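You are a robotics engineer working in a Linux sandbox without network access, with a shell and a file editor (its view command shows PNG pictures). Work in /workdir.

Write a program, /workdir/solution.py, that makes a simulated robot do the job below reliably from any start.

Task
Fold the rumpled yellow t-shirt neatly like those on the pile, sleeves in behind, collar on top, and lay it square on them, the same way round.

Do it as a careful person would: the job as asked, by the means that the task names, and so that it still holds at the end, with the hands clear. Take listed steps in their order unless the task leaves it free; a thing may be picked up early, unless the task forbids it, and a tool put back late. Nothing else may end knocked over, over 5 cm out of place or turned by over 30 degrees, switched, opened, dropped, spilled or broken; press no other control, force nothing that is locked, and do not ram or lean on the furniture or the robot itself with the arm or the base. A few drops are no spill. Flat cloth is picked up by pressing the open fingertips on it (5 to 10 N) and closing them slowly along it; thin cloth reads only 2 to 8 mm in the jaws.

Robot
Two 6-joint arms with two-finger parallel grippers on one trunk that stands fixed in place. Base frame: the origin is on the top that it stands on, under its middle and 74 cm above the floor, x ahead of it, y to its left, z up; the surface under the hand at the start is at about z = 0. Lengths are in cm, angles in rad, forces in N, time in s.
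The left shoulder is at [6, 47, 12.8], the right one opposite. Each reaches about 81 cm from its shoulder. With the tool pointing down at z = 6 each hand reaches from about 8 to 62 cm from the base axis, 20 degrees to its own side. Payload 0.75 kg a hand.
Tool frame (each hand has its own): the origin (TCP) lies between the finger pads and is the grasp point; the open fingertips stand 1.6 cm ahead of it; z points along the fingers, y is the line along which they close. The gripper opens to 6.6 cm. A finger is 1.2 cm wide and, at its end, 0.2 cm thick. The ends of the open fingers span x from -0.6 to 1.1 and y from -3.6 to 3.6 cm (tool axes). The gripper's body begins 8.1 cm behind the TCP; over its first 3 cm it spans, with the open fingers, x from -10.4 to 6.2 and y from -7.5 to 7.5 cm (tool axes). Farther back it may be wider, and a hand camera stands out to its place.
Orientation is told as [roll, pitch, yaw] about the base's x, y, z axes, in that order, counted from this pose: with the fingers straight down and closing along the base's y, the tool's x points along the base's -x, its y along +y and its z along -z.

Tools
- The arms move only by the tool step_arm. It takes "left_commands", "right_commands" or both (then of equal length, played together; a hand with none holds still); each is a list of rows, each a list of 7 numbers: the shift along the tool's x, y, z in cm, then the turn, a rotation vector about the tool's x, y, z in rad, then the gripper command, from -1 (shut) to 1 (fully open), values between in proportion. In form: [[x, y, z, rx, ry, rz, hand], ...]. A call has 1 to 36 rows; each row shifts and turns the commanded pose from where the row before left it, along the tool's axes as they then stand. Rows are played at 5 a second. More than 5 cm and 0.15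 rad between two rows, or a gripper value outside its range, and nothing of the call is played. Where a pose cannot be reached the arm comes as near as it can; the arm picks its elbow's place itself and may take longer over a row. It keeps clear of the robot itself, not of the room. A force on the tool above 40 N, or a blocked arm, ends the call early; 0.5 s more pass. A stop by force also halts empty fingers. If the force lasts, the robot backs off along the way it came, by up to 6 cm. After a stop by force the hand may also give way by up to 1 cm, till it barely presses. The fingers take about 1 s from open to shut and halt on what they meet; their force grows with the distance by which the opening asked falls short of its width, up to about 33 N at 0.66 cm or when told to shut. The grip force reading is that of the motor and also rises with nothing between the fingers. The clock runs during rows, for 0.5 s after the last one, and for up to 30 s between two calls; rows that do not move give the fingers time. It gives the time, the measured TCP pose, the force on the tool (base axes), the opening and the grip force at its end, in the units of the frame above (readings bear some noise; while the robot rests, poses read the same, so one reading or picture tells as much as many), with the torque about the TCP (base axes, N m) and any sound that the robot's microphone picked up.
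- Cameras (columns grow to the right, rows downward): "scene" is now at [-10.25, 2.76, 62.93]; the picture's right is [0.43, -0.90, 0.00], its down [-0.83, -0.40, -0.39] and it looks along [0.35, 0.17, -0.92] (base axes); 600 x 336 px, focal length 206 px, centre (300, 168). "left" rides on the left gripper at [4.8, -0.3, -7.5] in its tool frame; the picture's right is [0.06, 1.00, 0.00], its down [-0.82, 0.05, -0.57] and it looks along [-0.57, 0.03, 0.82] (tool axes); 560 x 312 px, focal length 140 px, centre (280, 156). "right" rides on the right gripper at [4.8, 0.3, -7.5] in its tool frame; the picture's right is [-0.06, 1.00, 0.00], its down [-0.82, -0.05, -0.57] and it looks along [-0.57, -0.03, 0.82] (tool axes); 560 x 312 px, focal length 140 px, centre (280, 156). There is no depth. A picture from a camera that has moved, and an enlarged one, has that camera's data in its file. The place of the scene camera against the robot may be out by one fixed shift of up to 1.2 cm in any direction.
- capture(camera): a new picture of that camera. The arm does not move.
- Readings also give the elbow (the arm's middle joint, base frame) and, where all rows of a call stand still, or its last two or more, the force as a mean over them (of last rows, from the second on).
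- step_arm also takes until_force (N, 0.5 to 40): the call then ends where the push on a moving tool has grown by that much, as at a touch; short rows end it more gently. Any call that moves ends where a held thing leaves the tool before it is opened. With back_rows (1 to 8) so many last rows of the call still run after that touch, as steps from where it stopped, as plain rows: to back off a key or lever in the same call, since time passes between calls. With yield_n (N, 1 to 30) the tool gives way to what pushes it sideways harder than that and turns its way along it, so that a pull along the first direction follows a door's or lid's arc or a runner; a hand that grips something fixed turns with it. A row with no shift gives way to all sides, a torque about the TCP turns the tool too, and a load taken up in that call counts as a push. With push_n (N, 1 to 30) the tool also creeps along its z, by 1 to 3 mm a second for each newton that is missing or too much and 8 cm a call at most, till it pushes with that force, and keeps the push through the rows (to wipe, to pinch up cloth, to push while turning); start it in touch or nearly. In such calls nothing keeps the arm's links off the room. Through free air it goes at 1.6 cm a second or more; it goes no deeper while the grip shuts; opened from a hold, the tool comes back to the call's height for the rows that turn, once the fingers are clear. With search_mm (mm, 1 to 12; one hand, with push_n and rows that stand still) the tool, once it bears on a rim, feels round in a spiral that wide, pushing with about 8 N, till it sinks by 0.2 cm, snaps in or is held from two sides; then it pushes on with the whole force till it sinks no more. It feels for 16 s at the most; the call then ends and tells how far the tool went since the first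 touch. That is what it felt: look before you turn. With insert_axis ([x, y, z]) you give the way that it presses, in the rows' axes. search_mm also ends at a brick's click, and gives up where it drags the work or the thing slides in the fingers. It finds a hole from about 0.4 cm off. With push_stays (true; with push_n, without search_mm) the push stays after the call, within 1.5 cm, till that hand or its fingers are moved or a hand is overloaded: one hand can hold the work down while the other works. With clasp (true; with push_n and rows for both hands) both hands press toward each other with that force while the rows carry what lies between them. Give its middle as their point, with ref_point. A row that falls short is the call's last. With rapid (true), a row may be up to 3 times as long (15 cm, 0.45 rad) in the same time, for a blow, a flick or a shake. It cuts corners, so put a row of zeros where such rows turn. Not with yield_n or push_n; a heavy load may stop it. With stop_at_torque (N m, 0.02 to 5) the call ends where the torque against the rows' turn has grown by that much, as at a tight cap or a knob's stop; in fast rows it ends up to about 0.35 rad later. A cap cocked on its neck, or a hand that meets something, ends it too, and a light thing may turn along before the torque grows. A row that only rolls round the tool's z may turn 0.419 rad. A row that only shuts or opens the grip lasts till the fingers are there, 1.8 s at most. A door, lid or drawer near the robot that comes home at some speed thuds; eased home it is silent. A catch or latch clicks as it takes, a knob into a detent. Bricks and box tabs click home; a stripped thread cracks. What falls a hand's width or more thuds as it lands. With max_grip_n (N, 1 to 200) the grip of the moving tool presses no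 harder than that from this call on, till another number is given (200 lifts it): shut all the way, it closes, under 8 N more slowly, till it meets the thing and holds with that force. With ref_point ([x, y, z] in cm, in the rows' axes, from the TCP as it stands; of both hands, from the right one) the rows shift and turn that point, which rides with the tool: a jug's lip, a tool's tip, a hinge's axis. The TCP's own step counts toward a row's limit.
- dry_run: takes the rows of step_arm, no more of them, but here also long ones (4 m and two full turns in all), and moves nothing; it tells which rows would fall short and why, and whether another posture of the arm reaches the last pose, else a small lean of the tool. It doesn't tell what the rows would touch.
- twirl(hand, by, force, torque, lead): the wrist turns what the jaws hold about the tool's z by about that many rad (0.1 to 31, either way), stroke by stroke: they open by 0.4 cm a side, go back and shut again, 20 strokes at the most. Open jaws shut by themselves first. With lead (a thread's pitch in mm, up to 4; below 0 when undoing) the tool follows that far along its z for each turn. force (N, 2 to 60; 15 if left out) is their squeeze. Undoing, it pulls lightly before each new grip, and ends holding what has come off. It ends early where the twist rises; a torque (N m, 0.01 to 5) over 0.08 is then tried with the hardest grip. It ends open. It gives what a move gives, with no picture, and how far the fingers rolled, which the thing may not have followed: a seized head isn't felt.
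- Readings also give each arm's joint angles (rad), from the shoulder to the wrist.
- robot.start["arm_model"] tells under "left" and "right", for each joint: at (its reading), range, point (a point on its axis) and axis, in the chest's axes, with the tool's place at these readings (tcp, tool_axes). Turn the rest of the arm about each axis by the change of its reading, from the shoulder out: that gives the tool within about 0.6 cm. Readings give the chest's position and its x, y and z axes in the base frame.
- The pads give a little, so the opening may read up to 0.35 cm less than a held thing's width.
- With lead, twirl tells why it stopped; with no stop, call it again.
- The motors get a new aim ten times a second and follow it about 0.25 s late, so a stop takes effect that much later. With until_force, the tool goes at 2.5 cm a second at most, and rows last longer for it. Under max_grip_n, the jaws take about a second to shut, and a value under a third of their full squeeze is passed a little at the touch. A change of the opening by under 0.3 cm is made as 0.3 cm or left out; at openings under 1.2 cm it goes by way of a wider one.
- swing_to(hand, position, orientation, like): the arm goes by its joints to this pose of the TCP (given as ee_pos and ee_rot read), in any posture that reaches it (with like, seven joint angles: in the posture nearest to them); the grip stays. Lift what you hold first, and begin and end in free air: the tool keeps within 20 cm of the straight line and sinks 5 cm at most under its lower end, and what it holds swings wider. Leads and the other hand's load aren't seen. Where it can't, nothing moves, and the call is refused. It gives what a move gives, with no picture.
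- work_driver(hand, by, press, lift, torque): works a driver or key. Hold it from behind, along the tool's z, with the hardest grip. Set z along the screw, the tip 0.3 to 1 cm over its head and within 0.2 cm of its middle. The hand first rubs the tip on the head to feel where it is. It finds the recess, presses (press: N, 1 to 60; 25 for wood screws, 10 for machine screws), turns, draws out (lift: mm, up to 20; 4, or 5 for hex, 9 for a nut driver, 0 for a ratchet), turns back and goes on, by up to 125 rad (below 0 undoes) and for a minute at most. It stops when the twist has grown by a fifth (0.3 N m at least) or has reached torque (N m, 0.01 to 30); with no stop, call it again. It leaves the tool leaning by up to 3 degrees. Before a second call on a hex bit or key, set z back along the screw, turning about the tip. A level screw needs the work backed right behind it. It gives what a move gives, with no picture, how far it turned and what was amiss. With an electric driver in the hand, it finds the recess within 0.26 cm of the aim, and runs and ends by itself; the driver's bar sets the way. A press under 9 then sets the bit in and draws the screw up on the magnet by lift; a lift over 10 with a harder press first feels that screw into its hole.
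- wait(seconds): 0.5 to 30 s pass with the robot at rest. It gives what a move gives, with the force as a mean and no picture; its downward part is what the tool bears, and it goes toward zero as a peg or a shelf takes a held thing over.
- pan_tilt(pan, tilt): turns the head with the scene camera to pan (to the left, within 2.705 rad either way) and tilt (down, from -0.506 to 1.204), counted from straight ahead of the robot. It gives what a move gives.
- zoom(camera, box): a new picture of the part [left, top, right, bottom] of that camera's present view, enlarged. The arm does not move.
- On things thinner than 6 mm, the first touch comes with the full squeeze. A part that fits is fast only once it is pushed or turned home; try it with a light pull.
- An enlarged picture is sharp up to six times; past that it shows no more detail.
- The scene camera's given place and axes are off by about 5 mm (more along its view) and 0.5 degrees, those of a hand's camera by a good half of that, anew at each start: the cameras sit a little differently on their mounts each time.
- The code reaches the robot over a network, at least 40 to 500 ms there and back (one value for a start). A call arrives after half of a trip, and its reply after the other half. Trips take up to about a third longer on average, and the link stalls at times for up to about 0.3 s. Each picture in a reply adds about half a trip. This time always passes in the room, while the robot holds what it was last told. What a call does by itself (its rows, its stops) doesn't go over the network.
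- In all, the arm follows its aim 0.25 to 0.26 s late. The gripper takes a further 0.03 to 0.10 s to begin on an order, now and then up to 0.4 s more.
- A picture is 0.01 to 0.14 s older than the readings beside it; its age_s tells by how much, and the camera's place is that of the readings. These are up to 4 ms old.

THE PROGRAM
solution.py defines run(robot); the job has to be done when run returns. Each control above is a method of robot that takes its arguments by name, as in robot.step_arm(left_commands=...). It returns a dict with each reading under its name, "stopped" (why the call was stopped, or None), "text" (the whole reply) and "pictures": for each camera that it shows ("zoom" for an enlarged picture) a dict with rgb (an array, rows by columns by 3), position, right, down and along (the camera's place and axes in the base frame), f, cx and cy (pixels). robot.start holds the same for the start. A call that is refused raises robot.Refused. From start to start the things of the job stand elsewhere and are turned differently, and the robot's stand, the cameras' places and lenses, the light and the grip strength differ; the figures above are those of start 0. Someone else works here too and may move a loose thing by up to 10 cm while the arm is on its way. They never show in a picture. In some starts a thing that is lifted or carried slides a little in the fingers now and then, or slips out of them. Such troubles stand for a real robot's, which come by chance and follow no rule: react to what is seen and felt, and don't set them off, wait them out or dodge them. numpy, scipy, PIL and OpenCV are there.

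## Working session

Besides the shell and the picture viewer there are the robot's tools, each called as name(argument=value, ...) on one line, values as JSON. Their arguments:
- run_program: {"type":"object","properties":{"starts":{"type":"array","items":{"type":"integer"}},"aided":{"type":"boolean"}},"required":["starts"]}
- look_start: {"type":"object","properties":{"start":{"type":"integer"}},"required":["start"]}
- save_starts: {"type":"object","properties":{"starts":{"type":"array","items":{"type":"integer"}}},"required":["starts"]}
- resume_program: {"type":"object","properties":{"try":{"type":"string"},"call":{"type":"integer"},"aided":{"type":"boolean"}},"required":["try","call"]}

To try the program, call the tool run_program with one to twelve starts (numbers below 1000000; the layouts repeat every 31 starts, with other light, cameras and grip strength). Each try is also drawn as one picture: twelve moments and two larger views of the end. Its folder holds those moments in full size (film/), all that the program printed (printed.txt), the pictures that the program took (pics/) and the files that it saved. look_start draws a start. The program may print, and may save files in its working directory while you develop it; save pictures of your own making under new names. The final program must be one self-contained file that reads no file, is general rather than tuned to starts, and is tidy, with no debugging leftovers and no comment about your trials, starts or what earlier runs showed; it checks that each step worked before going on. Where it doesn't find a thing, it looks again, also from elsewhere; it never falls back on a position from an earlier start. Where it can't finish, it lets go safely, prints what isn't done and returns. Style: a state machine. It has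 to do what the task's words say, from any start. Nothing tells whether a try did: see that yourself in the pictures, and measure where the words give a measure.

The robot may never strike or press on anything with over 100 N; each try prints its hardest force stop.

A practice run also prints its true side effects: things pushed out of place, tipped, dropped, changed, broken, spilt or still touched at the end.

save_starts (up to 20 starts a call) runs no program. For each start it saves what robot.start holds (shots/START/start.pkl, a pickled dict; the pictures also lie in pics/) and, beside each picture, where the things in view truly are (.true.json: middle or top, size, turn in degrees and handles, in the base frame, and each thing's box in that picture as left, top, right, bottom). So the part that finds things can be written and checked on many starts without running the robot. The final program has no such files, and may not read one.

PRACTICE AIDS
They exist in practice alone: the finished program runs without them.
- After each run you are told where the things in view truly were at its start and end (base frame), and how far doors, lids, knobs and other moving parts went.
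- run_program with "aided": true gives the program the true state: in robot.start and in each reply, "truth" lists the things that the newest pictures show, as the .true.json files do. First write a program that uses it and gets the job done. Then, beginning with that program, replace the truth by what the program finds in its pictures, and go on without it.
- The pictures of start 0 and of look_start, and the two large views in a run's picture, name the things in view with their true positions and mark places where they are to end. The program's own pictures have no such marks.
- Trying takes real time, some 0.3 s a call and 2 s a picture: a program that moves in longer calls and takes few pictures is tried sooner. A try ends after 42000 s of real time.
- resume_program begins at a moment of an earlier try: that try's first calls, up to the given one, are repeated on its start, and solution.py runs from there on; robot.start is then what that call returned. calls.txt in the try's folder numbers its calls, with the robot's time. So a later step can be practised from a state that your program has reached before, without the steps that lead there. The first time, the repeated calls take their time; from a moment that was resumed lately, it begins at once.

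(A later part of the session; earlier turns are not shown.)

```bash
cd /workdir; cat src/g_hands.py
```

```text
# ---------------------------------------------------------------- handling cloth

class Hands:
    """Pinches cloth, carries it and lets go of it."""

    TRAVEL_HEIGHT, HOVER_HEIGHT, TRIAL_LIFT = 13.0, 2.6, 2.8
    PINCH_FORCE, SPREAD_FORCE, DRIFT = 8.6, 4.0, 0.4
    SCOOP_FORCE, SCOOP_BIAS, ROCK = 9.0, 0.01, 0.3
    LAYER, PACKET_LAYERS, RELIEF = 0.078, 8, ((34, 44), (0.25, 0.0))
    REST = {side: outward(side, (33, 47 * SIGN[side], 24), 0.0) for side in SIDES}

    def __init__(self, arms):
        self.arms, self.relief = arms, 0.0

    def _route(self, side, point, axes):
        """A way to a pose above the things on the table, turning the wrist the way that is free."""
        start, start_axes = self.arms.aim[side]
        start = at_height(start, max(start[2], self.TRAVEL_HEIGHT))
        end = at_height(point, max(point[2] + 2, self.TRAVEL_HEIGHT) if point[2] < self.TRAVEL_HEIGHT else point[2])
        middle = (start + end) / 2
        middle[0] = max(middle[0], min(20.0, 34.0 - abs(middle[1])))
        middle += detour(side, middle)
        twists = [wrapped(yaw_of(each) - bearing(side, place)) for place, each in ((start, start_axes), (end, axes))]
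        lean = (lean_of(start_axes) + lean_of(axes)) / 2
        halfway = turn(lean) @ tool_axes(bearing(side, middle) + sum(twists) / 2, 0.0)
        return [(start, start_axes), (middle, halfway), (end, axes), (point, axes)]

    def go(self, poses, openings=None):
        self.arms.move({side: self._route(side, *pose) for side, pose in poses.items()}, openings=openings)

    def park(self):
        """Takes the hands out of the camera's view, keeping most of their twist."""
        poses = {}
        for side in SIDES:
            (point, axes), rest = self.arms.aim[side], self.REST[side][0]
            if np.linalg.norm(point - rest) > 1:
                twist = np.clip(wrapped(yaw_of(axes) - bearing(side, point)), -1.6, 1.6)
                poses[side] = rest, tool_axes(bearing(side, rest) + twist, 0.0)
        if poses:
            self.go(poses)

    def pinch(self, poses, opening, both_layers=()):
        """Pinches cloth up into a ridge and lifts that a little; a hand that gets too little tries again, wider and harder.

        The hands named in both_layers need the shirt's front and its back in the ridge.
        """
        arms = self.arms
        for attempt in range(3):
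            hover = {side: (point + self.HOVER_HEIGHT * UP, axes) for side, (point, axes) in poses.items()}
            if attempt:
                self.set_down({side: point[2] for side, (point, _) in poses.items()})
                self.spread_and_let_go(poses, opening)
                opening = min(opening + 1.0, FULL_OPENING)
                arms.move({side: [pose] for side, pose in hover.items()}, 2.0, dict.fromkeys(poses, opening))
            else:
                self.go(hover, dict.fromkeys(poses, opening))
            self._touch({side: point for side, (point, _) in poses.items()})
            self._press(poses, self.PINCH_FORCE + 1.5 * attempt)
            arms.work_fingers(dict.fromkeys(poses, 0.0), 3 + round(opening / 2))
            arms.flush()
            arms.queue({side: [(at_height(arms.aim[side][0], arms.place(side)[2] + self.TRIAL_LIFT), None)] for side in poses}, 1.5)
            arms.pause(poses, 1)
            arms.flush()
            poses = {side: pose for side, pose in poses.items()
                     if not arms.holds_cloth(side) or side in both_layers and arms.width(side) < 3 * self.LAYER}
            if not poses:
                return
        if not all(map(arms.holds_cloth, poses)):
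            raise Setback("the fingers did not catch the cloth")

    @staticmethod
    def _fingers(axes):
        """For a tool that is rolled over a crease: the way from its lower finger to the upper one, and into the cloth."""
        upwards = np.sign(axes[2, 1]) * axes[:, 1]
        return upwards, unit(at_height(upwards + axes[:, 2], 0.0))

    def scoop(self, side, point, axes):
        """Pins folded cloth at a point with the inner finger, while the outer one sweeps its edge up against it.

        The hand first rocks from one finger to the other to feel at which roll both bear. It rolls on
        as they close, so that the outer one stays on the table, and ends with the given axes. Near the
        shoulder, and after a jam, that finger is relieved, for there friction draws it into the table.
        Tells whether the hand holds all the layers.
        """
        arms = self.arms
        upwards = self._fingers(axes)[0]
        away, last_roll = unit(np.cross(UP, upwards)), math.asin(upwards[2])

        def posed(gap, roll):
            rolled = turn((last_roll - min(roll, last_roll)) * away) @ axes
            return point - gap / 2 * self._fingers(rolled)[0], rolled

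        start, rolled = posed(FULL_OPENING, self.ROCK)
        self.go({side: (start + (self.HOVER_HEIGHT + 2.5) * UP, rolled)}, {side: FULL_OPENING})
        arms.move({side: [(start + (self.HOVER_HEIGHT + 1) * UP, None)]})
        self._touch({side: start + (1.7 + 0.85 * abs(axes[2, 0])) * UP})
        heights, aims = [], []
        for roll in (self.ROCK, 0.0):
            arms.queue({side: [(arms.aim[side][0], posed(FULL_OPENING, roll)[1])]})
            self._press([side], self.SCOOP_FORCE)
            arms.flush()
            heights.append(arms.place(side)[2])
            aims.append(arms.aim[side][0])
        level = np.clip(self.ROCK / 2 + (heights[1] - heights[0]) / FULL_OPENING + self.SCOOP_BIAS, 0.05, self.ROCK)
        offset = aims[0] - (self.ROCK - level) * FULL_OPENING / 2 * UP - posed(FULL_OPENING, level)[0]
        thickness = 0.3 + 1.1 * self.PACKET_LAYERS * self.LAYER
        relief = self.relief + np.interp(np.linalg.norm((point - SHOULDER[side])[:2]), *self.RELIEF)
        for gap in np.linspace(FULL_OPENING, 1.0, 9):
            place, rolled = posed(gap, level + math.asin((thickness - relief) / gap) - math.asin(thickness / FULL_OPENING))
            arms.queue({side: [(place + offset, rolled)]}, openings={side: gap})
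        for _ in range(2):
            arms.work_fingers({side: 0.0}, 2)
        try:
            arms.flush()
        except Setback:
            self.relief = min(self.relief + 0.15, 0.45)
            raise
        return arms.holds_cloth(side) and arms.width(side) > (self.PACKET_LAYERS - 1) * self.LAYER

    def slide_out(self, sides):
        """Opens the upper fingers and draws the lower ones out from under the creases."""
        ways = {side: self._fingers(self.arms.aim[side][1]) for side in sides}
        self.arms.work_fingers(dict.fromkeys(sides, 1.6), 2, {side: 0.5 * upwards for side, (upwards, _) in ways.items()})
        self.arms.pause(sides, 1)
        self.arms.work_fingers(dict.fromkeys(sides, 4.0), 4,
                               {side: 1.4 * upwards - 4.5 * inwards + 1.2 * UP for side, (upwards, inwards) in ways.items()})
        self._lift_off(sides)

    def _touch(self, points):
        """Lowers the hovering fingertips onto the cloth, allowing for their lag and their drift from the shoulder."""
        arms = self.arms
        points = {side: point - at_height(self.DRIFT * direction(bearing(side, point)), 0.0) for side, point in points.items()}
        if max(np.linalg.norm(arms.lag(side)[:2]) for side in points) > 1.0:
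            arms.move({side: [(at_height(point - arms.lag(side), arms.aim[side][0][2] - 0.7), None)]
                       for side, point in points.items()})
        arms.move({side: [(point - arms.lag(side) + rise * UP, None) for rise in (0.9, -0.1 - 5 * give(side, point))]
                   for side, point in points.items()}, 1.5)

    def _press(self, sides, force):
        """Feels its way down till the fingertips bear on something, and queues the rest of the push."""
        arms = self.arms
        for attempt in range(4):
            arms.queue({side: [(arms.aim[side][0] - UP * np.clip(
                (force - arms.push(side)) * give(side, arms.aim[side][0]), -0.3, 1.0), None)] for side in sides})
            if attempt == 3 or all(arms.push(side) > 0.35 * force for side in sides):
                return arms.pause(sides, 1)
            arms.flush()

    def carry(self, leg, speed, rest=0):
        """Takes the held cloth along a leg of a plan, lets it come to rest and makes sure that it is still held."""
        self.arms.queue(leg, speed)
        self.arms.pause(leg, rest)
        self.arms.flush()
        if not all(self.arms.holds_cloth(side) for side in leg):
            raise Setback("the cloth slipped out of the fingers")

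    def lay(self, leg, speed, exact=1, most_sinking=2.5):
        """Carries along a leg, making up for the joints' lag on so many of its last points."""
        count = len(leg["left"])
        if count > exact:
            self.carry({side: poses[:-exact] for side, poses in leg.items()}, speed)
        for first in range(count - exact, count, 2):
            lags = {side: np.clip(self.arms.lag(side), -2.5, (2.5, 2.5, most_sinking)) for side in leg}
            self.carry({side: [(point - lags[side], axes) for point, axes in poses[first:first + 2]]
                        for side, poses in leg.items()}, speed if first + 2 < count else min(speed, 2.0))

    def land(self, leg, speed):
        """Lays cloth down exactly without bearing on what is under it; a tool that lies flat stays higher."""
        leg = {side: [(point + 3 * max(np.linalg.norm(lean_of(axes)) - 0.8, 0) * UP, axes) for point, axes in poses]
               for side, poses in leg.items()}
        self.lay(leg, speed, len(leg["left"]), 0.3)
        errors = {side: np.clip(self.arms.place(side) - poses[-1][0], -1.5, (1.5, 1.5, 0)) for side, poses in leg.items()}
        if max(map(np.linalg.norm, errors.values())) > 0.5:
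            self.arms.queue({side: [(self.arms.aim[side][0] - error, None)] for side, error in errors.items()}, 1.0)

    def let_go(self, sides, opening=3.5, sweep=(0.0, 0.0)):
        """Opens and lifts the fingers, which first sweep the pinched ridge flat if asked."""
        self.arms.work_fingers(dict.fromkeys(sides, opening), 2)
        self.arms.pause(sides, 2)
        self._lift_off(sides, sweep)

    def _lift_off(self, sides, sweep=(0.0, 0.0)):
        arms = self.arms
        swept = {side: arms.aim[side][0] + at_height(sweep, 0.0) for side in sides}
        arms.queue({side: [(point, None), (point + 3 * UP - 2 * arms.aim[side][1][:, 2], None)]
                    for side, point in swept.items()}, 2.0)
        arms.flush()

    def withdraw(self, side):
        """Opens a hand wherever it has got to and takes it to its rest by the joints."""
        arms = self.arms
        arms.work_fingers({side: 3.5}, 2)
        arms.pause([side], 2)
        with contextlib.suppress(Setback):
            arms.move({side: [(at_height(arms.aim[side][0], max(arms.aim[side][0][2], self.TRAVEL_HEIGHT)), None)]})
        arms.resync()
        arms.swing(side, *self.REST[side])

    def set_down(self, heights):
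        """Queues the lowering of hands till their fingertips bear lightly on something at these heights."""
        arms = self.arms
        arms.queue({side: [(arms.aim[side][0] - (arms.place(side)[2] - height + self.SPREAD_FORCE * give(
            side, arms.aim[side][0])) * UP, None)] for side, height in heights.items()}, 1.0)

    def spread_and_let_go(self, sides, opening, shift=(0.0, 0.0)):
        """Opens fingers whose tips bear on the cloth, which draws the pinched ridge out again, and lifts them."""
        self.arms.work_fingers(dict.fromkeys(sides, opening), 3 + round(opening / 2), dict.fromkeys(sides, at_height(shift, 0.0)))
        self.arms.pause(sides, 1)
        self._lift_off(sides)
```

```bash
cd /workdir; cat src/h_survey.py
```

```text
# ---------------------------------------------------------------- where to work

def reach_cost(side, points, height=0.0):
    """How awkward it is for a hand to work above these points of the table."""
    distance = np.linalg.norm(points - SHOULDER[side][:2], axis=-1)
    stretch = np.hypot(distance, max(height - 13, 0)) - 0.5 * min(height, 14)
    return (0.01 * excess(stretch - 56) + 0.5 * excess(stretch - 69) + 0.2 * excess(22 - distance)
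            + 0.5 * excess(12 - post_gap(side, points, height)))


def pair_cost(points, height=0.0):
    """How awkward it is for both hands to work above their points at once."""
    cost = 30 * excess(-0.1 - unit(points["left"] - points["right"])[..., 1])
    for side in SIDES:
        arm, other = (points[each] - SHOULDER[side][:2] for each in (side, OTHER[side]))
        share = np.clip((other * arm).sum(-1) / ((arm * arm).sum(-1) + 1e-6), 0, 1)
        cost += reach_cost(side, points[side], height)
        cost += 0.1 * excess(13 - np.linalg.norm(other - share[..., None] * arm, axis=-1))
    return cost


def snug_cost(points):
    """How awkward it is for hands that work close together to lean away from each other."""
    return sum(20 * excess(0.2 - (unit(points[side] - points[OTHER[side]])
                                  * unit(SHOULDER[side][:2] - points[side])).sum(-1)) for side in SIDES)


def both_ways(first, second):
    """The two ways to share two things out between the hands."""
    return [{"left": first, "right": second}, {"left": second, "right": first}]


class Floor:
    """How ill each point of the table suits cloth that only lies there, and cloth that has to be seen and pinched."""

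    def __init__(self, eyes):
        points = TABLE_GRID.points()
        self.edge = edge = eyes.table.top.field
        self.things = things = np.minimum(eyes.table.things.field, eyes.pile.distance(points))
        hidden = eyes.behind_pile(eyes.PILE_MARGIN).field
        self.blocked = excess(1.5 - things) + 0.03 * excess(5 - things)
        self.loose = 0.15 * np.minimum(self.blocked, 16) + 0.08 * np.clip(edge + 2, 0, 12) + 0.1 * np.clip(2 - hidden, 0, 4)
        post = np.min([post_distance(at_height(points, height)) for height in (8, 18, 28)], 0)
        self.snags = 0.06 * np.minimum(excess(3 - things), 25) + 0.12 * excess(5 - post)
        self.firm = excess(2.5 - np.minimum(things, hidden)) + excess(edge + 2.5) + 0.05 * excess(edge + 6)
        self.middles = points[(self.firm < 0.5) & (np.abs(points[..., 1]) < 44) & (points[..., 0] > 0) & (points % 2 == 0).all(-1)]
        room = np.minimum(things, -edge) - 0.3 * np.linalg.norm(points - (25, 0), axis=-1)
        self.middle = points.reshape(-1, 2)[room.argmax()]


class Places:
    """Frames on the table, each with a cost, and the further costs of working in them."""

    def __init__(self, floor, origins, angles, costs):
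        self.floor, self.origins, self.angles, self.costs = floor, origins, angles, costs
        self.v = direction(angles)
        self.u = self.v[:, ::-1] * (1, -1)

    @classmethod
    def free_for(cls, floor, body, sleeves):
        """The frames in which a shirt lies fairly free, given the points of its body and of its sleeves, which may ride up on things."""
        origins, angles, costs = [], [], []
        for angle in np.radians(np.arange(-180, 180, 7.5)):
            turned = Frame((0, 0), angle).world(np.vstack([body, sleeves]))
            origins.append(floor.middles - turned.mean(0))
            angles.append(np.full(len(floor.middles), angle))
            points = origins[-1][:, None] + turned
            costs.append(TABLE_GRID.pick(floor.loose, points).sum(1) + TABLE_GRID.pick(floor.blocked, points[:, :len(body)]).max(1)
                         + 0.01 * np.linalg.norm(floor.middles - (20, 0), axis=1))
        costs = np.concatenate(costs)
        kept = costs < costs.min() + 30
        return cls(floor, np.vstack(origins)[kept], np.concatenate(angles)[kept], costs[kept])

    def world(self, local):
        return self.origins + local[0] * self.u + local[1] * self.v

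    def pair(self, spots, shift=(0, 0), height=0.0):
        """The cost in each frame of having the hands above these spots."""
        return pair_cost({side: self.world(np.add(spot, shift)) for side, spot in spots.items()}, height)

    def firm(self, *spots):
        """The cost in each frame of needing these spots on the table and in plain view."""
        return sum(TABLE_GRID.pick(self.floor.firm, self.world(spot)) for spot in spots)

    def overhang(self, *spots):
        """The cost in each frame of having these spots hang over the table's edge and pull the shirt askew."""
        return sum(0.018 * excess(TABLE_GRID.pick(self.floor.edge, self.world(spot))) for spot in spots)

    def snags(self, *spots):
        """The cost in each frame of having cloth swing past these spots."""
        return sum(TABLE_GRID.pick(self.floor.snags, self.world(spot)) for spot in spots)

    def lay(self, spots, way, profile):
        """The cost in each frame of laying cloth down along a way, with the hands ending on these spots."""
        back, between = -profile[0, 0] * np.array(way), spots["left"] - spots["right"]
        curtain = spots["right"] + np.outer(np.linspace(-0.08, 1.08, 8), between)
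        snags = self.snags(*(spot + share * back for spot in curtain for share in (0.6, 0.8, 1)))
        return self.pair(spots) + self.pair(spots, back, profile[0, 1]) + snags

    def scoop(self, creases):
        """The cost in each frame of having the hands scoop up the creases at these spots, leaning in from either side."""
        cost = self.pair(creases) + snug_cost({side: self.world(spot) for side, spot in creases.items()})
        for side, spot in creases.items():
            span = np.linalg.norm(at_height(self.world(spot + (7 * np.sign(spot[0]), 0)), 19) - SHOULDER[side], axis=-1)
            cost += self.room_to_scoop(spot) + 0.05 * excess(span - 53) + excess(span - 57.5)
        return cost

    def room_to_scoop(self, spot):
        """The cost in each frame of scooping up the crease at this spot: the hand needs room, its outer finger the table."""
        beside = np.array([self.world(spot + (np.sign(spot[0]) * u, v)) for u in (1, 4.5, 8) for v in (-2, 2)])
        overhang = TABLE_GRID.pick(self.floor.edge, self.world(spot + (2 * np.sign(spot[0]), 0)))
        return excess(0.8 - TABLE_GRID.pick(self.floor.things, beside).min(0)) + 5 * excess(overhang + 1.5) + self.firm(spot)

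    def best(self, costs):
        total = self.costs + costs
        return float(total.min()), Frame(self.origins[total.argmin()], self.angles[total.argmin()])


# The shirt's parts and pinches in its own frame, and the ways of the hands as (way still to go, height).
BODY = lattice(np.linspace(-HALF_WIDTH, HALF_WIDTH, 9), np.linspace(-LENGTH, -2, 11))
SLEEVES = np.array([(way * u, v) for way in (1, -1) for u, v in ((19, -7), (24, -10), (18, -12), (21.5, -14), (19, -18))])
LEFT_CUFF, RIGHT_CUFF, CHEST_SPOTS = (-24.5, -10.2), (24.5, -10.2), ((-6.5, -4.2), (6.5, -4.2))
NECK_SPOT, SHOULDER_SPOT, CORNER_SPOT = np.array([6.6, -2.8]), (12.3, -4.0), (13.4, HEM_PINCH)
SHEET_SLOPE = slope_down(40, 6)
DIAGONAL_SLOPE = slope_down(30, 6, 1.5)
TRAIL_SLOPE = slope_down(51, 4, 6)
HALF_LEVEL, GRIP_FROM_FOLD, HALF_FOLD_TRAVEL = -22.1, 5.4, 23.0
HALF_FOLD_RISE = np.array([(25, 4), (29, 8.5), (35, 12.5)])
HALF_FOLD_SLOPE = np.array([(24, 13), (15, 13), (9.5, 12.5), (5.5, 9), (2.5, 5.3), (0, 1.5)])
PACKET_HANG, PACKET_SLOPE = 17.8, np.array([(-15, 18.5), (-15, 14.5), (-12.3, 10.7), (-9.3, 7.3), (-6, 4.2), (-2.8, 1.8), (0, 0)])
FAN_SLOPE = np.array([(31, 20), (25, 16.5), (19, 12), (13, 7.5), (6.5, 3.3), (0, 0)])
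FAN_PINCHES, FAN_CREASES = (CREASE + 0.55, HEM_CREASE - 0.1), (CREASE + 1.0, HEM_CREASE + 1.5)
RIDGE, BIGHT, FAN_DRAG = 2.0, 2.1, 5.0


def fan_way(pinch, crease):
    """A hand's way, as (offset from the middle line, height), that first drags the far side out and then folds back over it."""
    held = pinch - RIDGE
    height = held + crease - BIGHT
    return np.vstack([FAN_SLOPE + (-crease - FAN_DRAG - 0.23 * (held + crease), height),
                      np.linspace((-crease - 1, height), (held, 1.0), 5)])


class Diagonal(typing.NamedTuple):
    """The shirt as it is laid out between a cuff or a spot of its chest, held on one side (way), and the hem's far corner."""

    held: tuple
    way: int

    @property
    def shows_hem(self):
        return self.held in CHEST_SPOTS

    def _local(self, points):
        corner = np.array([-np.sign(self.held[0]) * HALF_WIDTH, -LENGTH])
        return Frame((self.held + corner) / 2, heading(self.held - corner) + QUARTER).local(points)

    def place(self, points):
        """Where points of the shirt come to lie."""
        local = self._local(points)
        return np.stack([self.way * local[..., 0], -np.abs(local[..., 1])], -1)

    def face_up(self, points):
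        return self.way * self._local(points)[..., 1] < 0


def fold_spots(way, top_hand):
    """The ends of a side's crease, shared out between the hands."""
    return {top_hand: np.array([way * CREASE, TOP_PINCH]), OTHER[top_hand]: np.array([way * HEM_CREASE, HEM_PINCH])}


def across(spot, right_hand):
    """A spot on the shirt's right and its mirror image, shared out between the hands."""
    return {right_hand: np.array(spot), OTHER[right_hand]: np.array(spot) * (-1, 1)}


class Survey:
    """The best places on this table for each step, as (cost, frame), with an eye to the steps that follow."""

    def __init__(self, eyes):
        self.pile, self.floor = eyes.pile, Floor(eyes)
        self.edge_of = {side: -int(SIGN[side]) if self.pile.frame.v[0] > 0 else int(SIGN[side]) for side in SIDES}
        self.strips = {key: place for way in (1, -1) for key, place in self._strips(way).items()}

    def _strips(self, way):
        """Where to lay the shirt as its sides are folded, by the side that is pinched and the hand at the collar."""
        places = Places.free_for(self.floor, lattice(way * np.linspace(-11, 12, 7), np.linspace(-LENGTH, -1, 11)),
                                 lattice(way * np.array([-14, 16]), (-5, -15, -25, -38)))
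        costs = places.firm(*lattice((-CREASE, CREASE), (TOP_PINCH, -22, HEM_PINCH)), (0, 0), (0, -LENGTH))
        costs += places.snags(*lattice(way * np.array([-13, 10, 15]), np.linspace(-LENGTH - 1, 0, 8)))
        costs += self._halving(places) + 0.3 * wrapped(places.angles - self.pile.frame.angle) ** 2
        top, hem = map(fan_way, FAN_PINCHES, FAN_CREASES)
        return {(way, side): places.best(costs + sum(
            places.pair({side: (way * top[k, 0], TOP_PINCH), OTHER[side]: (way * hem[k, 0], HEM_PINCH)}, height=(top[k, 1] + hem[k, 1]) / 2)
            for k in (0, len(FAN_SLOPE) - 1, -1))) for side in SIDES}

    def _halving(self, places):
        """The cost in each frame of folding a strip in half and scooping it up."""
        middle = {side: np.array([(CREASE - 2) * self.edge_of[side], HALF_LEVEL]) for side in SIDES}
        costs = places.pair(middle) + places.pair(middle, (0, -HALF_FOLD_TRAVEL))
        costs += places.pair(middle, (0, HALF_FOLD_RISE[-1, 0] - HALF_FOLD_TRAVEL), HALF_FOLD_RISE[-1, 1])
        costs += snug_cost({side: places.world(spot + (0, -8)) for side, spot in middle.items()})
        costs += 0.5 * places.firm(*lattice((-CREASE, 0, CREASE), [HALF_LEVEL - HALF_FOLD_TRAVEL - 1]))
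        costs += sum(0.3 * excess(13 - np.linalg.norm(places.world(spot - (0, HALF_FOLD_TRAVEL)), axis=1)) for spot in middle.values())
        cramped = [places.room_to_scoop(spot) for spot in lattice((-CREASE, CREASE), [HALF_LEVEL + GRIP_FROM_FOLD - HALF_FOLD_TRAVEL])]
        return costs + np.minimum(0.4 * np.maximum(*cramped), 4) + 0.5 * np.minimum(*cramped)

    def shifted(self, frame, shifts):
        return Places(self.floor, frame.world(shifts), np.full(len(shifts), frame.angle), 0.0)

    def packet(self, frame, creases, shifts):
        """How ill the hands could scoop up a folded shirt at these spots of its creases, after each of some shifts."""
        places = self.shifted(frame, shifts)
        return places.scoop(creases) + 0.15 * places.firm(*lattice((-CREASE, 0, CREASE), (0, HALF_LEVEL)))

    def _flat(self):
        """The places for the whole shirt, and the cost in each of going on to fold it."""
        places = Places.free_for(self.floor, BODY, SLEEVES)
        later = np.min([cost + places.pair(fold_spots(way, side))
                        + places.firm(*fold_spots(way, side).values(), (way * 14, -LENGTH), (way * 14, -30))
                        for (way, side), (cost, _) in self.strips.items()], 0)
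        return places, later + places.firm((-8, 0), (8, 0)) + places.overhang(*BODY)

    @functools.cache
    def sheet(self, spot, right_hand):
        """Where to lay the whole shirt, held by its shoulders or by the corners of its hem."""
        places, later = self._flat
        way = (0, 1 if spot == SHOULDER_SPOT else -1)
        return places.best(later + places.lay(across(spot, right_hand), way, SHEET_SLOPE))

    def suits_hem(self):
        """Whether laying the shirt by its hem is not much more awkward here than by its shoulders."""
        hem, shoulders = (min(self.sheet(spot, hand)[0] for hand in SIDES) for spot in (CORNER_SPOT, SHOULDER_SPOT))
        return hem < shoulders + 15

    @functools.cache
    def diagonal(self, first, diagonal):
        """Where to lay the shirt out along a diagonal whose upper end is in the first hand."""
        spot, level = (CORNER_SPOT, -LENGTH) if diagonal.shows_hem else (SHOULDER_SPOT, -2)
        face_up = diagonal.face_up((0, level))
        places = Places.free_for(self.floor, diagonal.place(BODY[diagonal.face_up(BODY) == face_up]), diagonal.place(SLEEVES))
        later = np.minimum(*(self.sheet(spot, hand)[0] + places.pair(
            {side: diagonal.place(point) for side, point in across(spot, hand).items()}) for hand in SIDES))
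        later += places.firm(*diagonal.place(lattice((-spot[0], 0, spot[0]), [level])))
        if not face_up:
            later += 10 + min(self.sheet(CORNER_SPOT, hand)[0] for hand in SIDES) - min(self.strips.values(), key=cost_of)[0]
        return places.best(later + places.lay(across((diagonal.way * 24, 0), first), (0, 1), DIAGONAL_SLOPE))

    @functools.cache
    def trail(self, side, held):
        """Where one hand draws the shirt out by this spot, so that the other hand reaches its far end."""
        places = Places.free_for(self.floor, lattice((-6, 0, 6), np.arange(-48, -5, 4)), lattice([0], (-4, 0)))
        costs = sum(places.pair({side: (0, 0), OTHER[side]: (0, v)}) + places.firm((0, v)) for v in (-48, -38))
        costs += reach_cost(side, places.world((0, -TRAIL_SLOPE[0, 0])), TRAIL_SLOPE[0, 1])
        costs += min(self.diagonal(side, Diagonal(held, way))[0] for way in (1, -1))
        return places.best(costs + 4 * (1 - np.cos(places.angles - SIGN[side] * math.pi / 4)))
```

```bash
cd /workdir; cat src/f_plan.py
```

```text
# ---------------------------------------------------------------- planning

TWIST_STEP = math.radians(10)
TWISTS = TWIST_STEP * np.arange(-14, 15)
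TILTS = np.radians(np.arange(-30, 51, 5))
LEANS = turn([(0, 0, 0)] + [angle * at_height(direction(azimuth), 0.0) for angle in np.radians(np.arange(12, 100, 12))
                            for azimuth in np.radians(np.arange(0, 360, 20))])


def wrist_roll(forearm, axes):
    """The angle of the arm's last joint, which ends short of half a turn either way."""
    return np.arctan2((forearm * axes[..., 1]).sum(-1), -(forearm * axes[..., 0]).sum(-1))


def pose_costs(side, point, axes, pile, partner=None):
    """How awkward poses are: out of reach, or near the post, the pile, the table or the other hand."""
    span, stoop, bend, forearm = arm_posture(side, point + 1.0 * UP, axes)
    cost = 8 * excess(span - WRIST_REACH + 0.3) + 0.1 * excess(span - 55) + 1000 * excess(stoop - STOOP + 0.02)
    cost += 100 * excess(bend - WRIST_BEND + 0.08)
    cost += 50 * excess(LEAST_DROOP + 0.1 - droop_of(forearm, axes)) + 30 * excess(np.abs(wrist_roll(forearm, axes)) - 2.5)
    hull = point + np.swapaxes(axes @ GRIPPER_HULL.T, -1, -2)
    arm = (point - HAND * axes[..., 2])[..., None, :] - forearm[..., None, :] * np.array([[0], [9], [18]])
    cost += 0.2 * excess(16 - np.linalg.norm(arm[..., 0, :2] - SHOULDER[side][:2], axis=-1))
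    gap = np.minimum(post_distance(hull).min(-1), post_distance(arm).min(-1) - 3.5)
    cost += 0.5 * excess(5 - gap) + 15 * excess(POST_GAP - gap)
    cost += 5 * excess(1 - hull[..., 2].min(-1))
    if pile.distance(point) < 25 and point[2] < 25:
        cost += 5 * excess(2 - np.maximum(pile.distance(hull), hull[..., 2] - Pile.HEIGHT).min(-1))
    if partner is not None:
        middle = (point[:2] + partner[:2]) / 2
        cost += 3 * excess(((hull[..., :2] - middle) @ unit(partner[:2] - middle)).max(-1) + 2.0)
    return cost + (1.0 if point[2] < 10 else 0.3) * (1 + axes[..., 2, 2]) + (point[2] < 10) * 2 * axes[..., 2, 1] ** 2


class Pinch:
    """Where the fingers are to pinch, and the heading of the line along which they close."""

    def __init__(self, point, closing, height=0.3, strictness=4.0):
        self.point, self.closing, self.strictness = at_height(point, height), closing, strictness


class Plan:
    """Poses for one hand or two along legs of points, so that the cloth in the fingers is twisted little.

    A hand starts with a Pinch or from the pose in which it holds cloth already. A leg gives each
    hand an array of points.
    """

    def __init__(self, pile, starts, legs, twist_cost=1.0):
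        self.pile, self.twist_cost, sides = pile, twist_cost, list(starts)
        first = {side: start.point if isinstance(start, Pinch) else start[0] for side, start in starts.items()}
        lines = {side: np.vstack([first[side]] + [leg[side] for leg in legs]) for side in sides}
        ends = np.cumsum([0] + [len(leg[sides[0]]) for leg in legs])
        self.cost, poses = 0.0, {}
        for side in sides:
            cost, axes = self._axes_along(side, starts[side], lines[side], lines.get(OTHER[side]))
            self.cost += cost
            poses[side] = list(zip(lines[side], axes))
        self.starts = {side: poses[side][0] for side in sides}
        self.legs = [{side: poses[side][a + 1:b + 1] for side in sides} for a, b in zip(ends, ends[1:])]

    def _axes_along(self, side, start, points, partners):
        """Chooses first the yaw at each point and then the lean, each time for the whole way at once."""
        pinching = isinstance(start, Pinch)
        if partners is None:
            partners, turns = [None] * len(points), np.zeros(len(points))
        else:
            turns = np.unwrap([heading(between) for between in partners - points])
        natural = (start.closing - QUARTER if pinching else yaw_of(start[1])) + turns - turns[0]
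        bearings = np.unwrap([bearing(side, point) for point in points])
        yaws = list((bearings + wrapped(natural - bearings, TWIST_STEP))[:, None] + TWISTS)
        options = [LEANS @ tool_axes(yaw[:, None], 0.0) for yaw in yaws]
        if pinching:
            options[0] = tool_axes(yaws[0][:, None], TILTS)
            first = start.strictness * wrapped(yaws[0] - natural[0], math.pi) ** 2 + 0.15 * TWISTS ** 2
        else:
            yaws[0] = bearings[:1] + wrapped(natural[0] - bearings[0])
            options[0], first = start[1][None, None], 0.0
        costs = [pose_costs(side, *stop) for stop in zip(points, options, itertools.repeat(self.pile), partners)]
        twists = [after - before[:, None] for before, after in zip(yaws, yaws[1:])]
        total, chosen = cheapest_chain(
            [first + costs[0].min(1)] + [0.35 * (cost.min(1) + 0.05 * TWISTS ** 2) for cost in costs[1:]],
            [3 * self.twist_cost * (twist - shared) ** 2 + 50 * excess(np.abs(twist) - 1)
             for twist, shared in zip(twists, np.diff(turns))])
        options = [option[index] for option, index in zip(options, chosen)]
        _, leans = cheapest_chain([cost[index] * (1 if k else 4) for k, (cost, index) in enumerate(zip(costs, chosen))],
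                                  [6 * (1 - before[..., 2] @ after[..., 2].T) for before, after in zip(options, options[1:])])
        return total, [option[index] for option, index in zip(options, leans)]


class EdgePlan(Plan):
    """Poses for hands that hold folded cloth by its creases, each with one finger under it.

    A tool scoops rolled over its crease, swivelled or leaning along it if its arm needs that. Then it
    rolls on about the crease and pitches by up to droop as the cloth comes to hang, but it keeps the
    crease from toeing in, which would buckle the fold. edge_of tells for each hand whether it holds
    the shirt's right crease (1) or its left one (-1); seats tells how hands sit that hold it already.
    """

    SEATS = [(15 * swivel ** 2 + 40 * lean ** 2,
              turn(way * swivel * UP) @ turn((0, -math.radians(32), 0)) @ turn((way * lean, 0, 0)) @ tool_axes(yaw, 0.0))
             for swivel, lean in np.radians([(0, 0), (12, 0), (24, 0), (0, 15), (12, 15), (0, 28), (12, 28)])
             for way in ((1, -1) if swivel or lean else (1,)) for yaw in (QUARTER, -QUARTER)]
    ROLL, PITCH, TOE = np.radians(np.mgrid[0:55:9, -75:16:15, -12:19:6].reshape(3, -1))

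    def __init__(self, pile, starts, legs, edge_of, droop=0.0, seats=None):
        self.edge_of, self.droop, self.seats = edge_of, droop, dict(seats or {})
        super().__init__(pile, starts, legs)

    def _axes_along(self, side, start, points, partners):
        edge = self.edge_of[side]
        bends = (turn(np.outer(self.PITCH, (-edge, 0, 0))) @ turn(np.outer(self.TOE, -edge * UP))
                 @ turn(np.outer(self.ROLL, (0, -1, 0))))
        hanging = np.clip((points[:, 2] - points[-1, 2]) / 6, 0, 1)
        strains = [(10 + 20 * (share == 0)) * (self.PITCH + self.droop * share) ** 2 + 3 * (self.ROLL - 0.25) ** 2
                   + (3 - 2 * share) * (15 * (self.TOE + 0.08) ** 2 + 100 * excess(self.TOE)) for share in hanging]
        if partners is None:
            partners, headings = [None] * len(points), [start.closing] * len(points)
            strains = [100 * (self.PITCH ** 2 + self.TOE ** 2 + self.ROLL ** 2)] * len(points)
        else:
            headings = [heading(between) for between in partners - points]
        best = math.inf, None, None
        for cost, seat in [self.seats[side]] if side in self.seats else self.SEATS:
            first = (turn(headings[0] * UP) @ seat if isinstance(start, Pinch) else start[1])[None]
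            costs = [cost + pose_costs(side, points[0], first, self.pile, partners[0])]
            if costs[0] > best[0]:
                continue
            options = [first] + [turn(angle * UP) @ bends @ seat for angle in headings[1:]]
            costs += [0.35 * (pose_costs(side, point, option, self.pile, partner) + strain)
                      for point, option, partner, strain in list(zip(points, options, partners, strains))[1:]]
            if sum(each.min() for each in costs) > best[0]:
                continue
            steps = [3 - before.reshape(-1, 9) @ after.reshape(-1, 9).T for before, after in zip(options, options[1:])]
            rolls = [wrist_roll(arm_posture(side, point, option)[3], option) for point, option in zip(points, options)]
            total, chosen = cheapest_chain(costs, [3 * step + 20 * excess(step - 1) + 30 * excess(np.abs(after - before[:, None]) - 1.5)
                                                   for step, before, after in zip(steps, rolls, rolls[1:])])
            best = min(best, (total, [option[index] for option, index in zip(options, chosen)], (cost, seat)), key=cost_of)
        total, axes, self.seats[side] = best
        return total, axes


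def cost_of(option):
    return option[0]


def cheapest_chain(costs, step_costs):
    """One choice from each list of costs, so that they and the steps between them cost least: (cost, choices)."""
    total, came_from = costs[0], []
    for cost, step in zip(costs[1:], step_costs):
        ways = total[:, None] + step
        came_from.append(ways.argmin(0))
        total = ways.min(0) + cost
    chosen = [total.argmin()]
    for links in reversed(came_from):
        chosen.insert(0, links[chosen[0]])
    return float(total.min()), chosen


def slope_down(length, drag, end_height=1.2):
    """The profile, as (way still to go, height), on which hanging cloth of this length is laid down."""
    share = np.linspace(0, 1, 9)
    return np.stack([(length + drag) * (1 - share), end_height + (length + 2.5 - end_height) * (1 - share ** 1.35)], -1)


def lay_points(spot, way, profile):
    """The points of a hand that follows a profile along a way and ends above spot."""
    return at_height(np.asarray(spot)[:2] - profile[:, :1] * way, profile[:, 1])


def post_gap(side, points, height):
    """How far ahead of the post an arm passes on its way to points at this height; negative if it passes behind."""
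    shoulder = SHOULDER[side][:2]
    offset = points[..., :2] - shoulder
    post = POST_FOOT[:2] + np.multiply.outer((height + 8) / POST_TOP[2], (POST_TOP - POST_FOOT)[:2]) - shoulder
    share = np.clip((offset * post).sum(-1) / ((offset * offset).sum(-1) + 1e-6), 0, 1)
    nearest = share[..., None] * offset - post
    return np.linalg.norm(nearest, axis=-1) * np.where((share < 1) & (nearest[..., 0] < 0), -1, 1)


def detour(side, points):
    """The shifts that take points out of the zone above the shoulder and keep the arm off the post."""
    offset = points[..., :2] - SHOULDER[side][:2]
    shift = unit(offset) * np.maximum(20 - np.linalg.norm(offset, axis=-1, keepdims=True), 0)
    shift[..., 0] += 1.2 * np.maximum(15 - post_gap(side, points, points[..., 2]), 0)
    return at_height(shift, 0.0)


def with_detour(ways, weights):
    """The ways of two hands, shifted alike as far as either of them needs it."""
    left, right = (detour(side, ways[side]) for side in SIDES)
    shift = np.where(np.abs(left) > np.abs(right), left, right) * np.reshape(weights, (-1, 1))
    return {side: way + shift for side, way in ways.items()}


def lift_points(starts, ends, count=6):
    """Ways on which two hands rise early, turn about each other and keep the cloth between them spread."""
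    share = np.linspace(0, 1, count + 1)[1:]
    first, last = (pair["left"] - pair["right"] for pair in (starts, ends))
    angles = heading(first) + share ** 1.5 * wrapped(heading(last) - heading(first))
    spans = np.interp(share, (0, 1), (np.linalg.norm(first[:2]), np.linalg.norm(last[:2])))
    start, end = sum(starts.values()) / 2, sum(ends.values()) / 2
    middles = start + (end - start) * np.stack([share ** 1.5, share ** 1.5, 1 - (1 - share) ** 2], -1)
    ways = {side: middles + at_height(SIGN[side] * spans[:, None] / 2 * direction(angles), 0.0) for side in SIDES}
    ways = {side: way + np.outer(SIGN[side] * share * last[2] / 2, UP) for side, way in ways.items()}
    return with_detour(ways, np.minimum(3 * (1 - share), 1))


def hang_points(starts, ends):
    """Ways on which two hands lift cloth from their pinches into a hang."""
    raised = {side: at_height(starts[side], max(starts[side][2], 3) + 1) for side in SIDES}
    lift = lift_points(raised, ends)
    return {side: np.vstack([raised[side], lift[side]]) for side in SIDES}


def hang_and_lay(starts, ends, way, profile):
    """Two legs: from the pinches up into a hang, and from there down along a profile to the ends."""
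    lay = {side: lay_points(ends[side], way, profile) for side in SIDES}
    return [hang_points(starts, {side: lay[side][0] for side in SIDES}), {side: lay[side][1:] for side in SIDES}]
```

```bash
cd /workdir; cat src/b_motion.py; cat dev/t_transfer.py; ls dev
```

```text
# ---------------------------------------------------------------- motion

class Arms:
    """Moves both hands through poses, each the fingertips' place and the tool's axes in the base frame.

    Rows are queued, and flush() plays them in short calls.
    """

    ROW_SHIFT, ROW_TURN = 4.5, 0.14
    ROWS_PER_CALL, ROWS_WITH_CLOTH = 16, 9
    LARGEST_LAG, LARGEST_MISTURN, FRICTION, EMPTY = 5.5, 0.6, 3.0, 0.04

    def __init__(self, robot):
        self.robot = robot
        self.reading = robot.start
        self.rows = []
        self.aim = {side: self.pose(side) for side in SIDES}
        self.told = dict(self.aim)
        self.opening = {side: self.width(side) for side in SIDES}

    def pose(self, side):
        axes = Rotation.from_euler("xyz", self.reading[side + "_ee_rot"]).as_matrix() @ TOOL_DOWN
        return np.array(self.reading[side + "_ee_pos"], float) + axes @ FINGERTIP, axes

    def place(self, side):
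        return self.pose(side)[0]

    def lag(self, side):
        """How far the soft joints have left a hand from its aim."""
        return self.place(side) - self.aim[side][0]

    def width(self, side):
        return float(self.reading[side + "_grip_width"])

    def push(self, side):
        """How hard a hand that has just come down presses on what is under it."""
        return self.reading[side + "_ft_force"][2] - self.FRICTION

    def holds_cloth(self, side):
        return self.opening[side] == 0 and self.EMPTY < self.width(side) < 2.5

    def resync(self):
        """Starts afresh from where the hands are measured to be."""
        self.rows = []
        self.reading = self.robot.wait(seconds=0.5)
        self.aim = {side: self.pose(side) for side in SIDES}
        self.told = dict(self.aim)
        self.opening = {side: 0.0 if self.width(side) < 1.2 else self.width(side) for side in SIDES}

    def step(self, poses, openings=None):
        """Queues one row: the hands' aims, their openings and which of them move."""
        poses, openings = {side: within_reach(side, *pose) for side, pose in poses.items()}, openings or {}
        self.aim, self.opening = {**self.aim, **poses}, {**self.opening, **openings}
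        self.rows.append((self.aim, self.opening, {*poses, *openings}))

    def pause(self, sides, rows):
        for _ in range(rows):
            self.step({side: self.aim[side] for side in sides})

    def work_fingers(self, openings, rows, shifts=None):
        """Queues an even change of the openings; a slight roll keeps the rows from waiting for the fingers."""
        starts = {side: (*self.aim[side], self.opening[side]) for side in openings}
        for row in range(1, rows + 1):
            roll, share = turn((0, 0, 0.004 * (row % 2))), row / rows
            self.step({side: (point + share * shifts[side] if shifts else point, axes @ roll)
                       for side, (point, axes, _) in starts.items()},
                      {side: (1 - share) * opening + share * openings[side] for side, (_, _, opening) in starts.items()})

    def flush(self):
        while self.rows:
            most = self.ROWS_WITH_CLOTH if any(self.EMPTY < self.width(side) < 2.5 for side in SIDES) else self.ROWS_PER_CALL
            size = math.ceil(len(self.rows) / math.ceil(len(self.rows) / most))
            self.rows = self.rows[self._play(self.rows[:size]):]

    def _play(self, rows):
        """Plays rows in one call and tells how many it got through.

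        The call ends early at a row that a hand cannot quite reach, or in which cloth gives way between the fingers.
        """
        sides = [side for side in SIDES if any(side in moving for _, _, moving in rows)]
        commands = {side: self._commands(side, rows) for side in sides}
        self.reading = self.robot.step_arm(**{side + "_commands": commands[side][0] for side in sides})
        stop = str(self.reading["stopped"] or "")
        short = dict(re.findall(r"(left|right) hand out of reach\D*(\d+)", self.reading["text"]))
        slip = re.search(r"row (\d+) \((left|right) hand\): the held thing left", stop)
        if slip and (self.width(slip[2]) > self.EMPTY or self.place(slip[2])[2] < 5):
            short = dict.fromkeys(sides, slip[1])
        elif stop:
            raise Setback("a move was stopped: " + stop)
        played = min([len(rows), *(max(int(row), 1) for row in short.values())])
        for side in sides:
            self.told[side] = self.pose(side) if side in short else commands[side][1][played - 1]
            point, axes = rows[played - 1][0][side]
            if (np.linalg.norm(self.place(side) - point) > self.LARGEST_LAG
                    or np.linalg.norm(turn_between(self.told[side][1], axes)) > self.LARGEST_MISTURN):
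                raise Setback("a hand fell short of its pose")
        return played

    def _commands(self, side, rows):
        """A hand's commands for some rows, each cut to what the robot accepts, and the poses that they lead to."""
        (point, axes), commands, poses = self.told[side], [], []
        for aim, opening, _ in rows:
            twist = shortened(turn_between(axes, aim[side][1]), 0.148)
            swept = (turn(twist) - np.eye(3)) @ FINGERTIP
            shift = shortened(axes.T @ (aim[side][0] - point) - swept, 4.9)
            point, axes = point + axes @ (shift + swept), axes @ turn(twist)
            commands.append([*shift.tolist(), *twist.tolist(), float(min(2 * opening[side] / FULL_OPENING - 1, 1))])
            poses.append((point, axes))
        return commands, poses

    def queue(self, ways, speed=ROW_SHIFT, openings=None):
        """Queues the hands' lists of (point, axes or None) to be gone through together, at speed cm a row."""
        here = {side: self.aim[side] for side in ways}
        fine = []
        for index in range(max(map(len, ways.values()))):
            goal = {}
            for side, way in ways.items():
                point, axes = way[min(index, len(way) - 1)]
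                goal[side] = np.asarray(point, float), here[side][1] if axes is None else axes
            count = 1 + int(8 * self._rows_needed(here, goal, speed))
            fine += [{side: within_reach(side, *pose) for side, pose in poses.items()}
                     for poses in self._between(here, goal, count)]
            here = goal
        for poses, following in zip(fine, fine[1:] + [None]):
            if following is None or self._rows_needed(self.aim, following, speed) > 1:
                count = 1 + int(self._rows_needed(self.aim, poses, self.ROW_SHIFT))
                for row in self._between(self.aim, poses, count):
                    self.step(row, openings)

    def move(self, ways, speed=ROW_SHIFT, openings=None):
        self.queue(ways, speed, openings)
        self.flush()

    @staticmethod
    def _between(starts, ends, count):
        lines = {side: (*starts[side], point - starts[side][0], turn_between(starts[side][1], axes))
                 for side, (point, axes) in ends.items()}
        return [{side: (point + share * shift, axes @ turn(share * twist))
                 for side, (point, axes, shift, twist) in lines.items()} for share in np.arange(1, count + 1) / count]

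    def _rows_needed(self, starts, ends, speed):
        return max(max(np.linalg.norm(point - starts[side][0]) / speed,
                       np.linalg.norm(turn_between(starts[side][1], axes)) / self.ROW_TURN)
                   for side, (point, axes) in ends.items())

    def swing(self, side, point, axes):
        """Goes to a pose by the joints, which frees a stuck arm and makes its aim exact again."""
        angles = Rotation.from_matrix(axes @ TOOL_DOWN).as_euler("xyz")
        self.reading = self.robot.swing_to(hand=side, position=(point - axes @ FINGERTIP).tolist(),
                                           orientation=angles.tolist(), like=[0.0, -0.3, 0.0, 1.7, 0.0, 1.7, 0.0])
        self.told[side] = (point, axes) if np.linalg.norm(self.place(side) - point) < 3 else self.pose(side)
        self.aim = {**self.aim, side: self.told[side]}
import sys; sys.path.insert(0,'/workdir/dev')
from past import *
import pickle
def job_at(run,n):
    st={int(l.split(' ',1)[0]):eval(l.split(' ',1)[1]) for l in open(run+'/states.txt')}
    fs=[f for f in sorted(glob.glob(run+'/pics/*.png'),key=lambda f:int(f.split('/')[-1].split('_')[0])) if not f.split('/')[-1].startswith('000')]
    calls=[l.split() for l in open(run+'/calls.txt') if re.match(r'\d+ ',l)]
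    shots=[int(c[0]) for c in calls if c[-1] in('capture','zoom')]; F=dict(zip(shots,fs)); d=st[n]
    class R: start=pickle.load(open('/workdir/shots/25/start.pkl','rb'))
    j=Job(R); e=j.eyes; e.correction=np.array(d['correction']); k0=min(st)
    e.robot=Replay(F[max(k for k in F if k<k0 and F[k].endswith('scene.png'))],F[k0]); e.capture(); e.find_pile(); e.table=Table(e.overview); j.survey=Survey(e)
    e.robot=Replay(F[max(k for k in F if k<n and F[k].endswith('scene.png'))],F[n]); e.capture(); e.find_pile()
    j.last_move=d['last_move'] and State[d['last_move']]; j.laid_in=d['laid_in'] and Frame(d['laid_in'][:2],d['laid_in'][2]); j.sight=e.find_shirt(j.THICKNESS.get(j.last_move,.5)); return j
def rolls(plan):
    for s in SIDES:
        P=[plan.starts[s]]+[p for l in plan.legs for p in l[s]]; o=[]
        for p,A in P:
            sp,_,b,f=arm_posture(s,p,A); o.append('%.1f/%.1f/%.0f'%(math.atan2(f@A[:,1],-f@A[:,0]),b,sp))
        print('    ',s[0],' '.join(o))
if __name__=='__main__':
  for a in sys.argv[1:]:
    s,n=a.split(':'); j=job_at(glob.glob('/workdir/runs/03[4-9]_start'+s)[0],int(n)); j._folded_trunk()
    def cheapest(options,kind,*a):
        for o in options:
            p=kind(j.eyes.pile,*o[1]); print(s,'landing',o[0],'cost %.0f'%p.cost); rolls(p)
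    j._cheapest=cheapest; j._plan_transfer()
__pycache__
allfake.sh
brief.py
build.py
corr.pkl
devsol.py
draw.py
ed.py
ends.py
ends2.py
ends3.py
ends4.py
exp7.py
exp8.py
exp9.py
fake.py
fans.py
fits007.pkl
fk.py
folded.py
layer.py
layouts.py
lib.py
looks.py
mkset.py
mont.py
past.py
piles.py
puppet.py
rect.py
sheet.py
sol.py
spy.py
t_cal.py
t_collar.py
t_edge.py
t_fit.py
t_floor.py
t_sheet.py
t_show.py
t_tab.py
t_transfer.py
tipcal.py
variants.py
```

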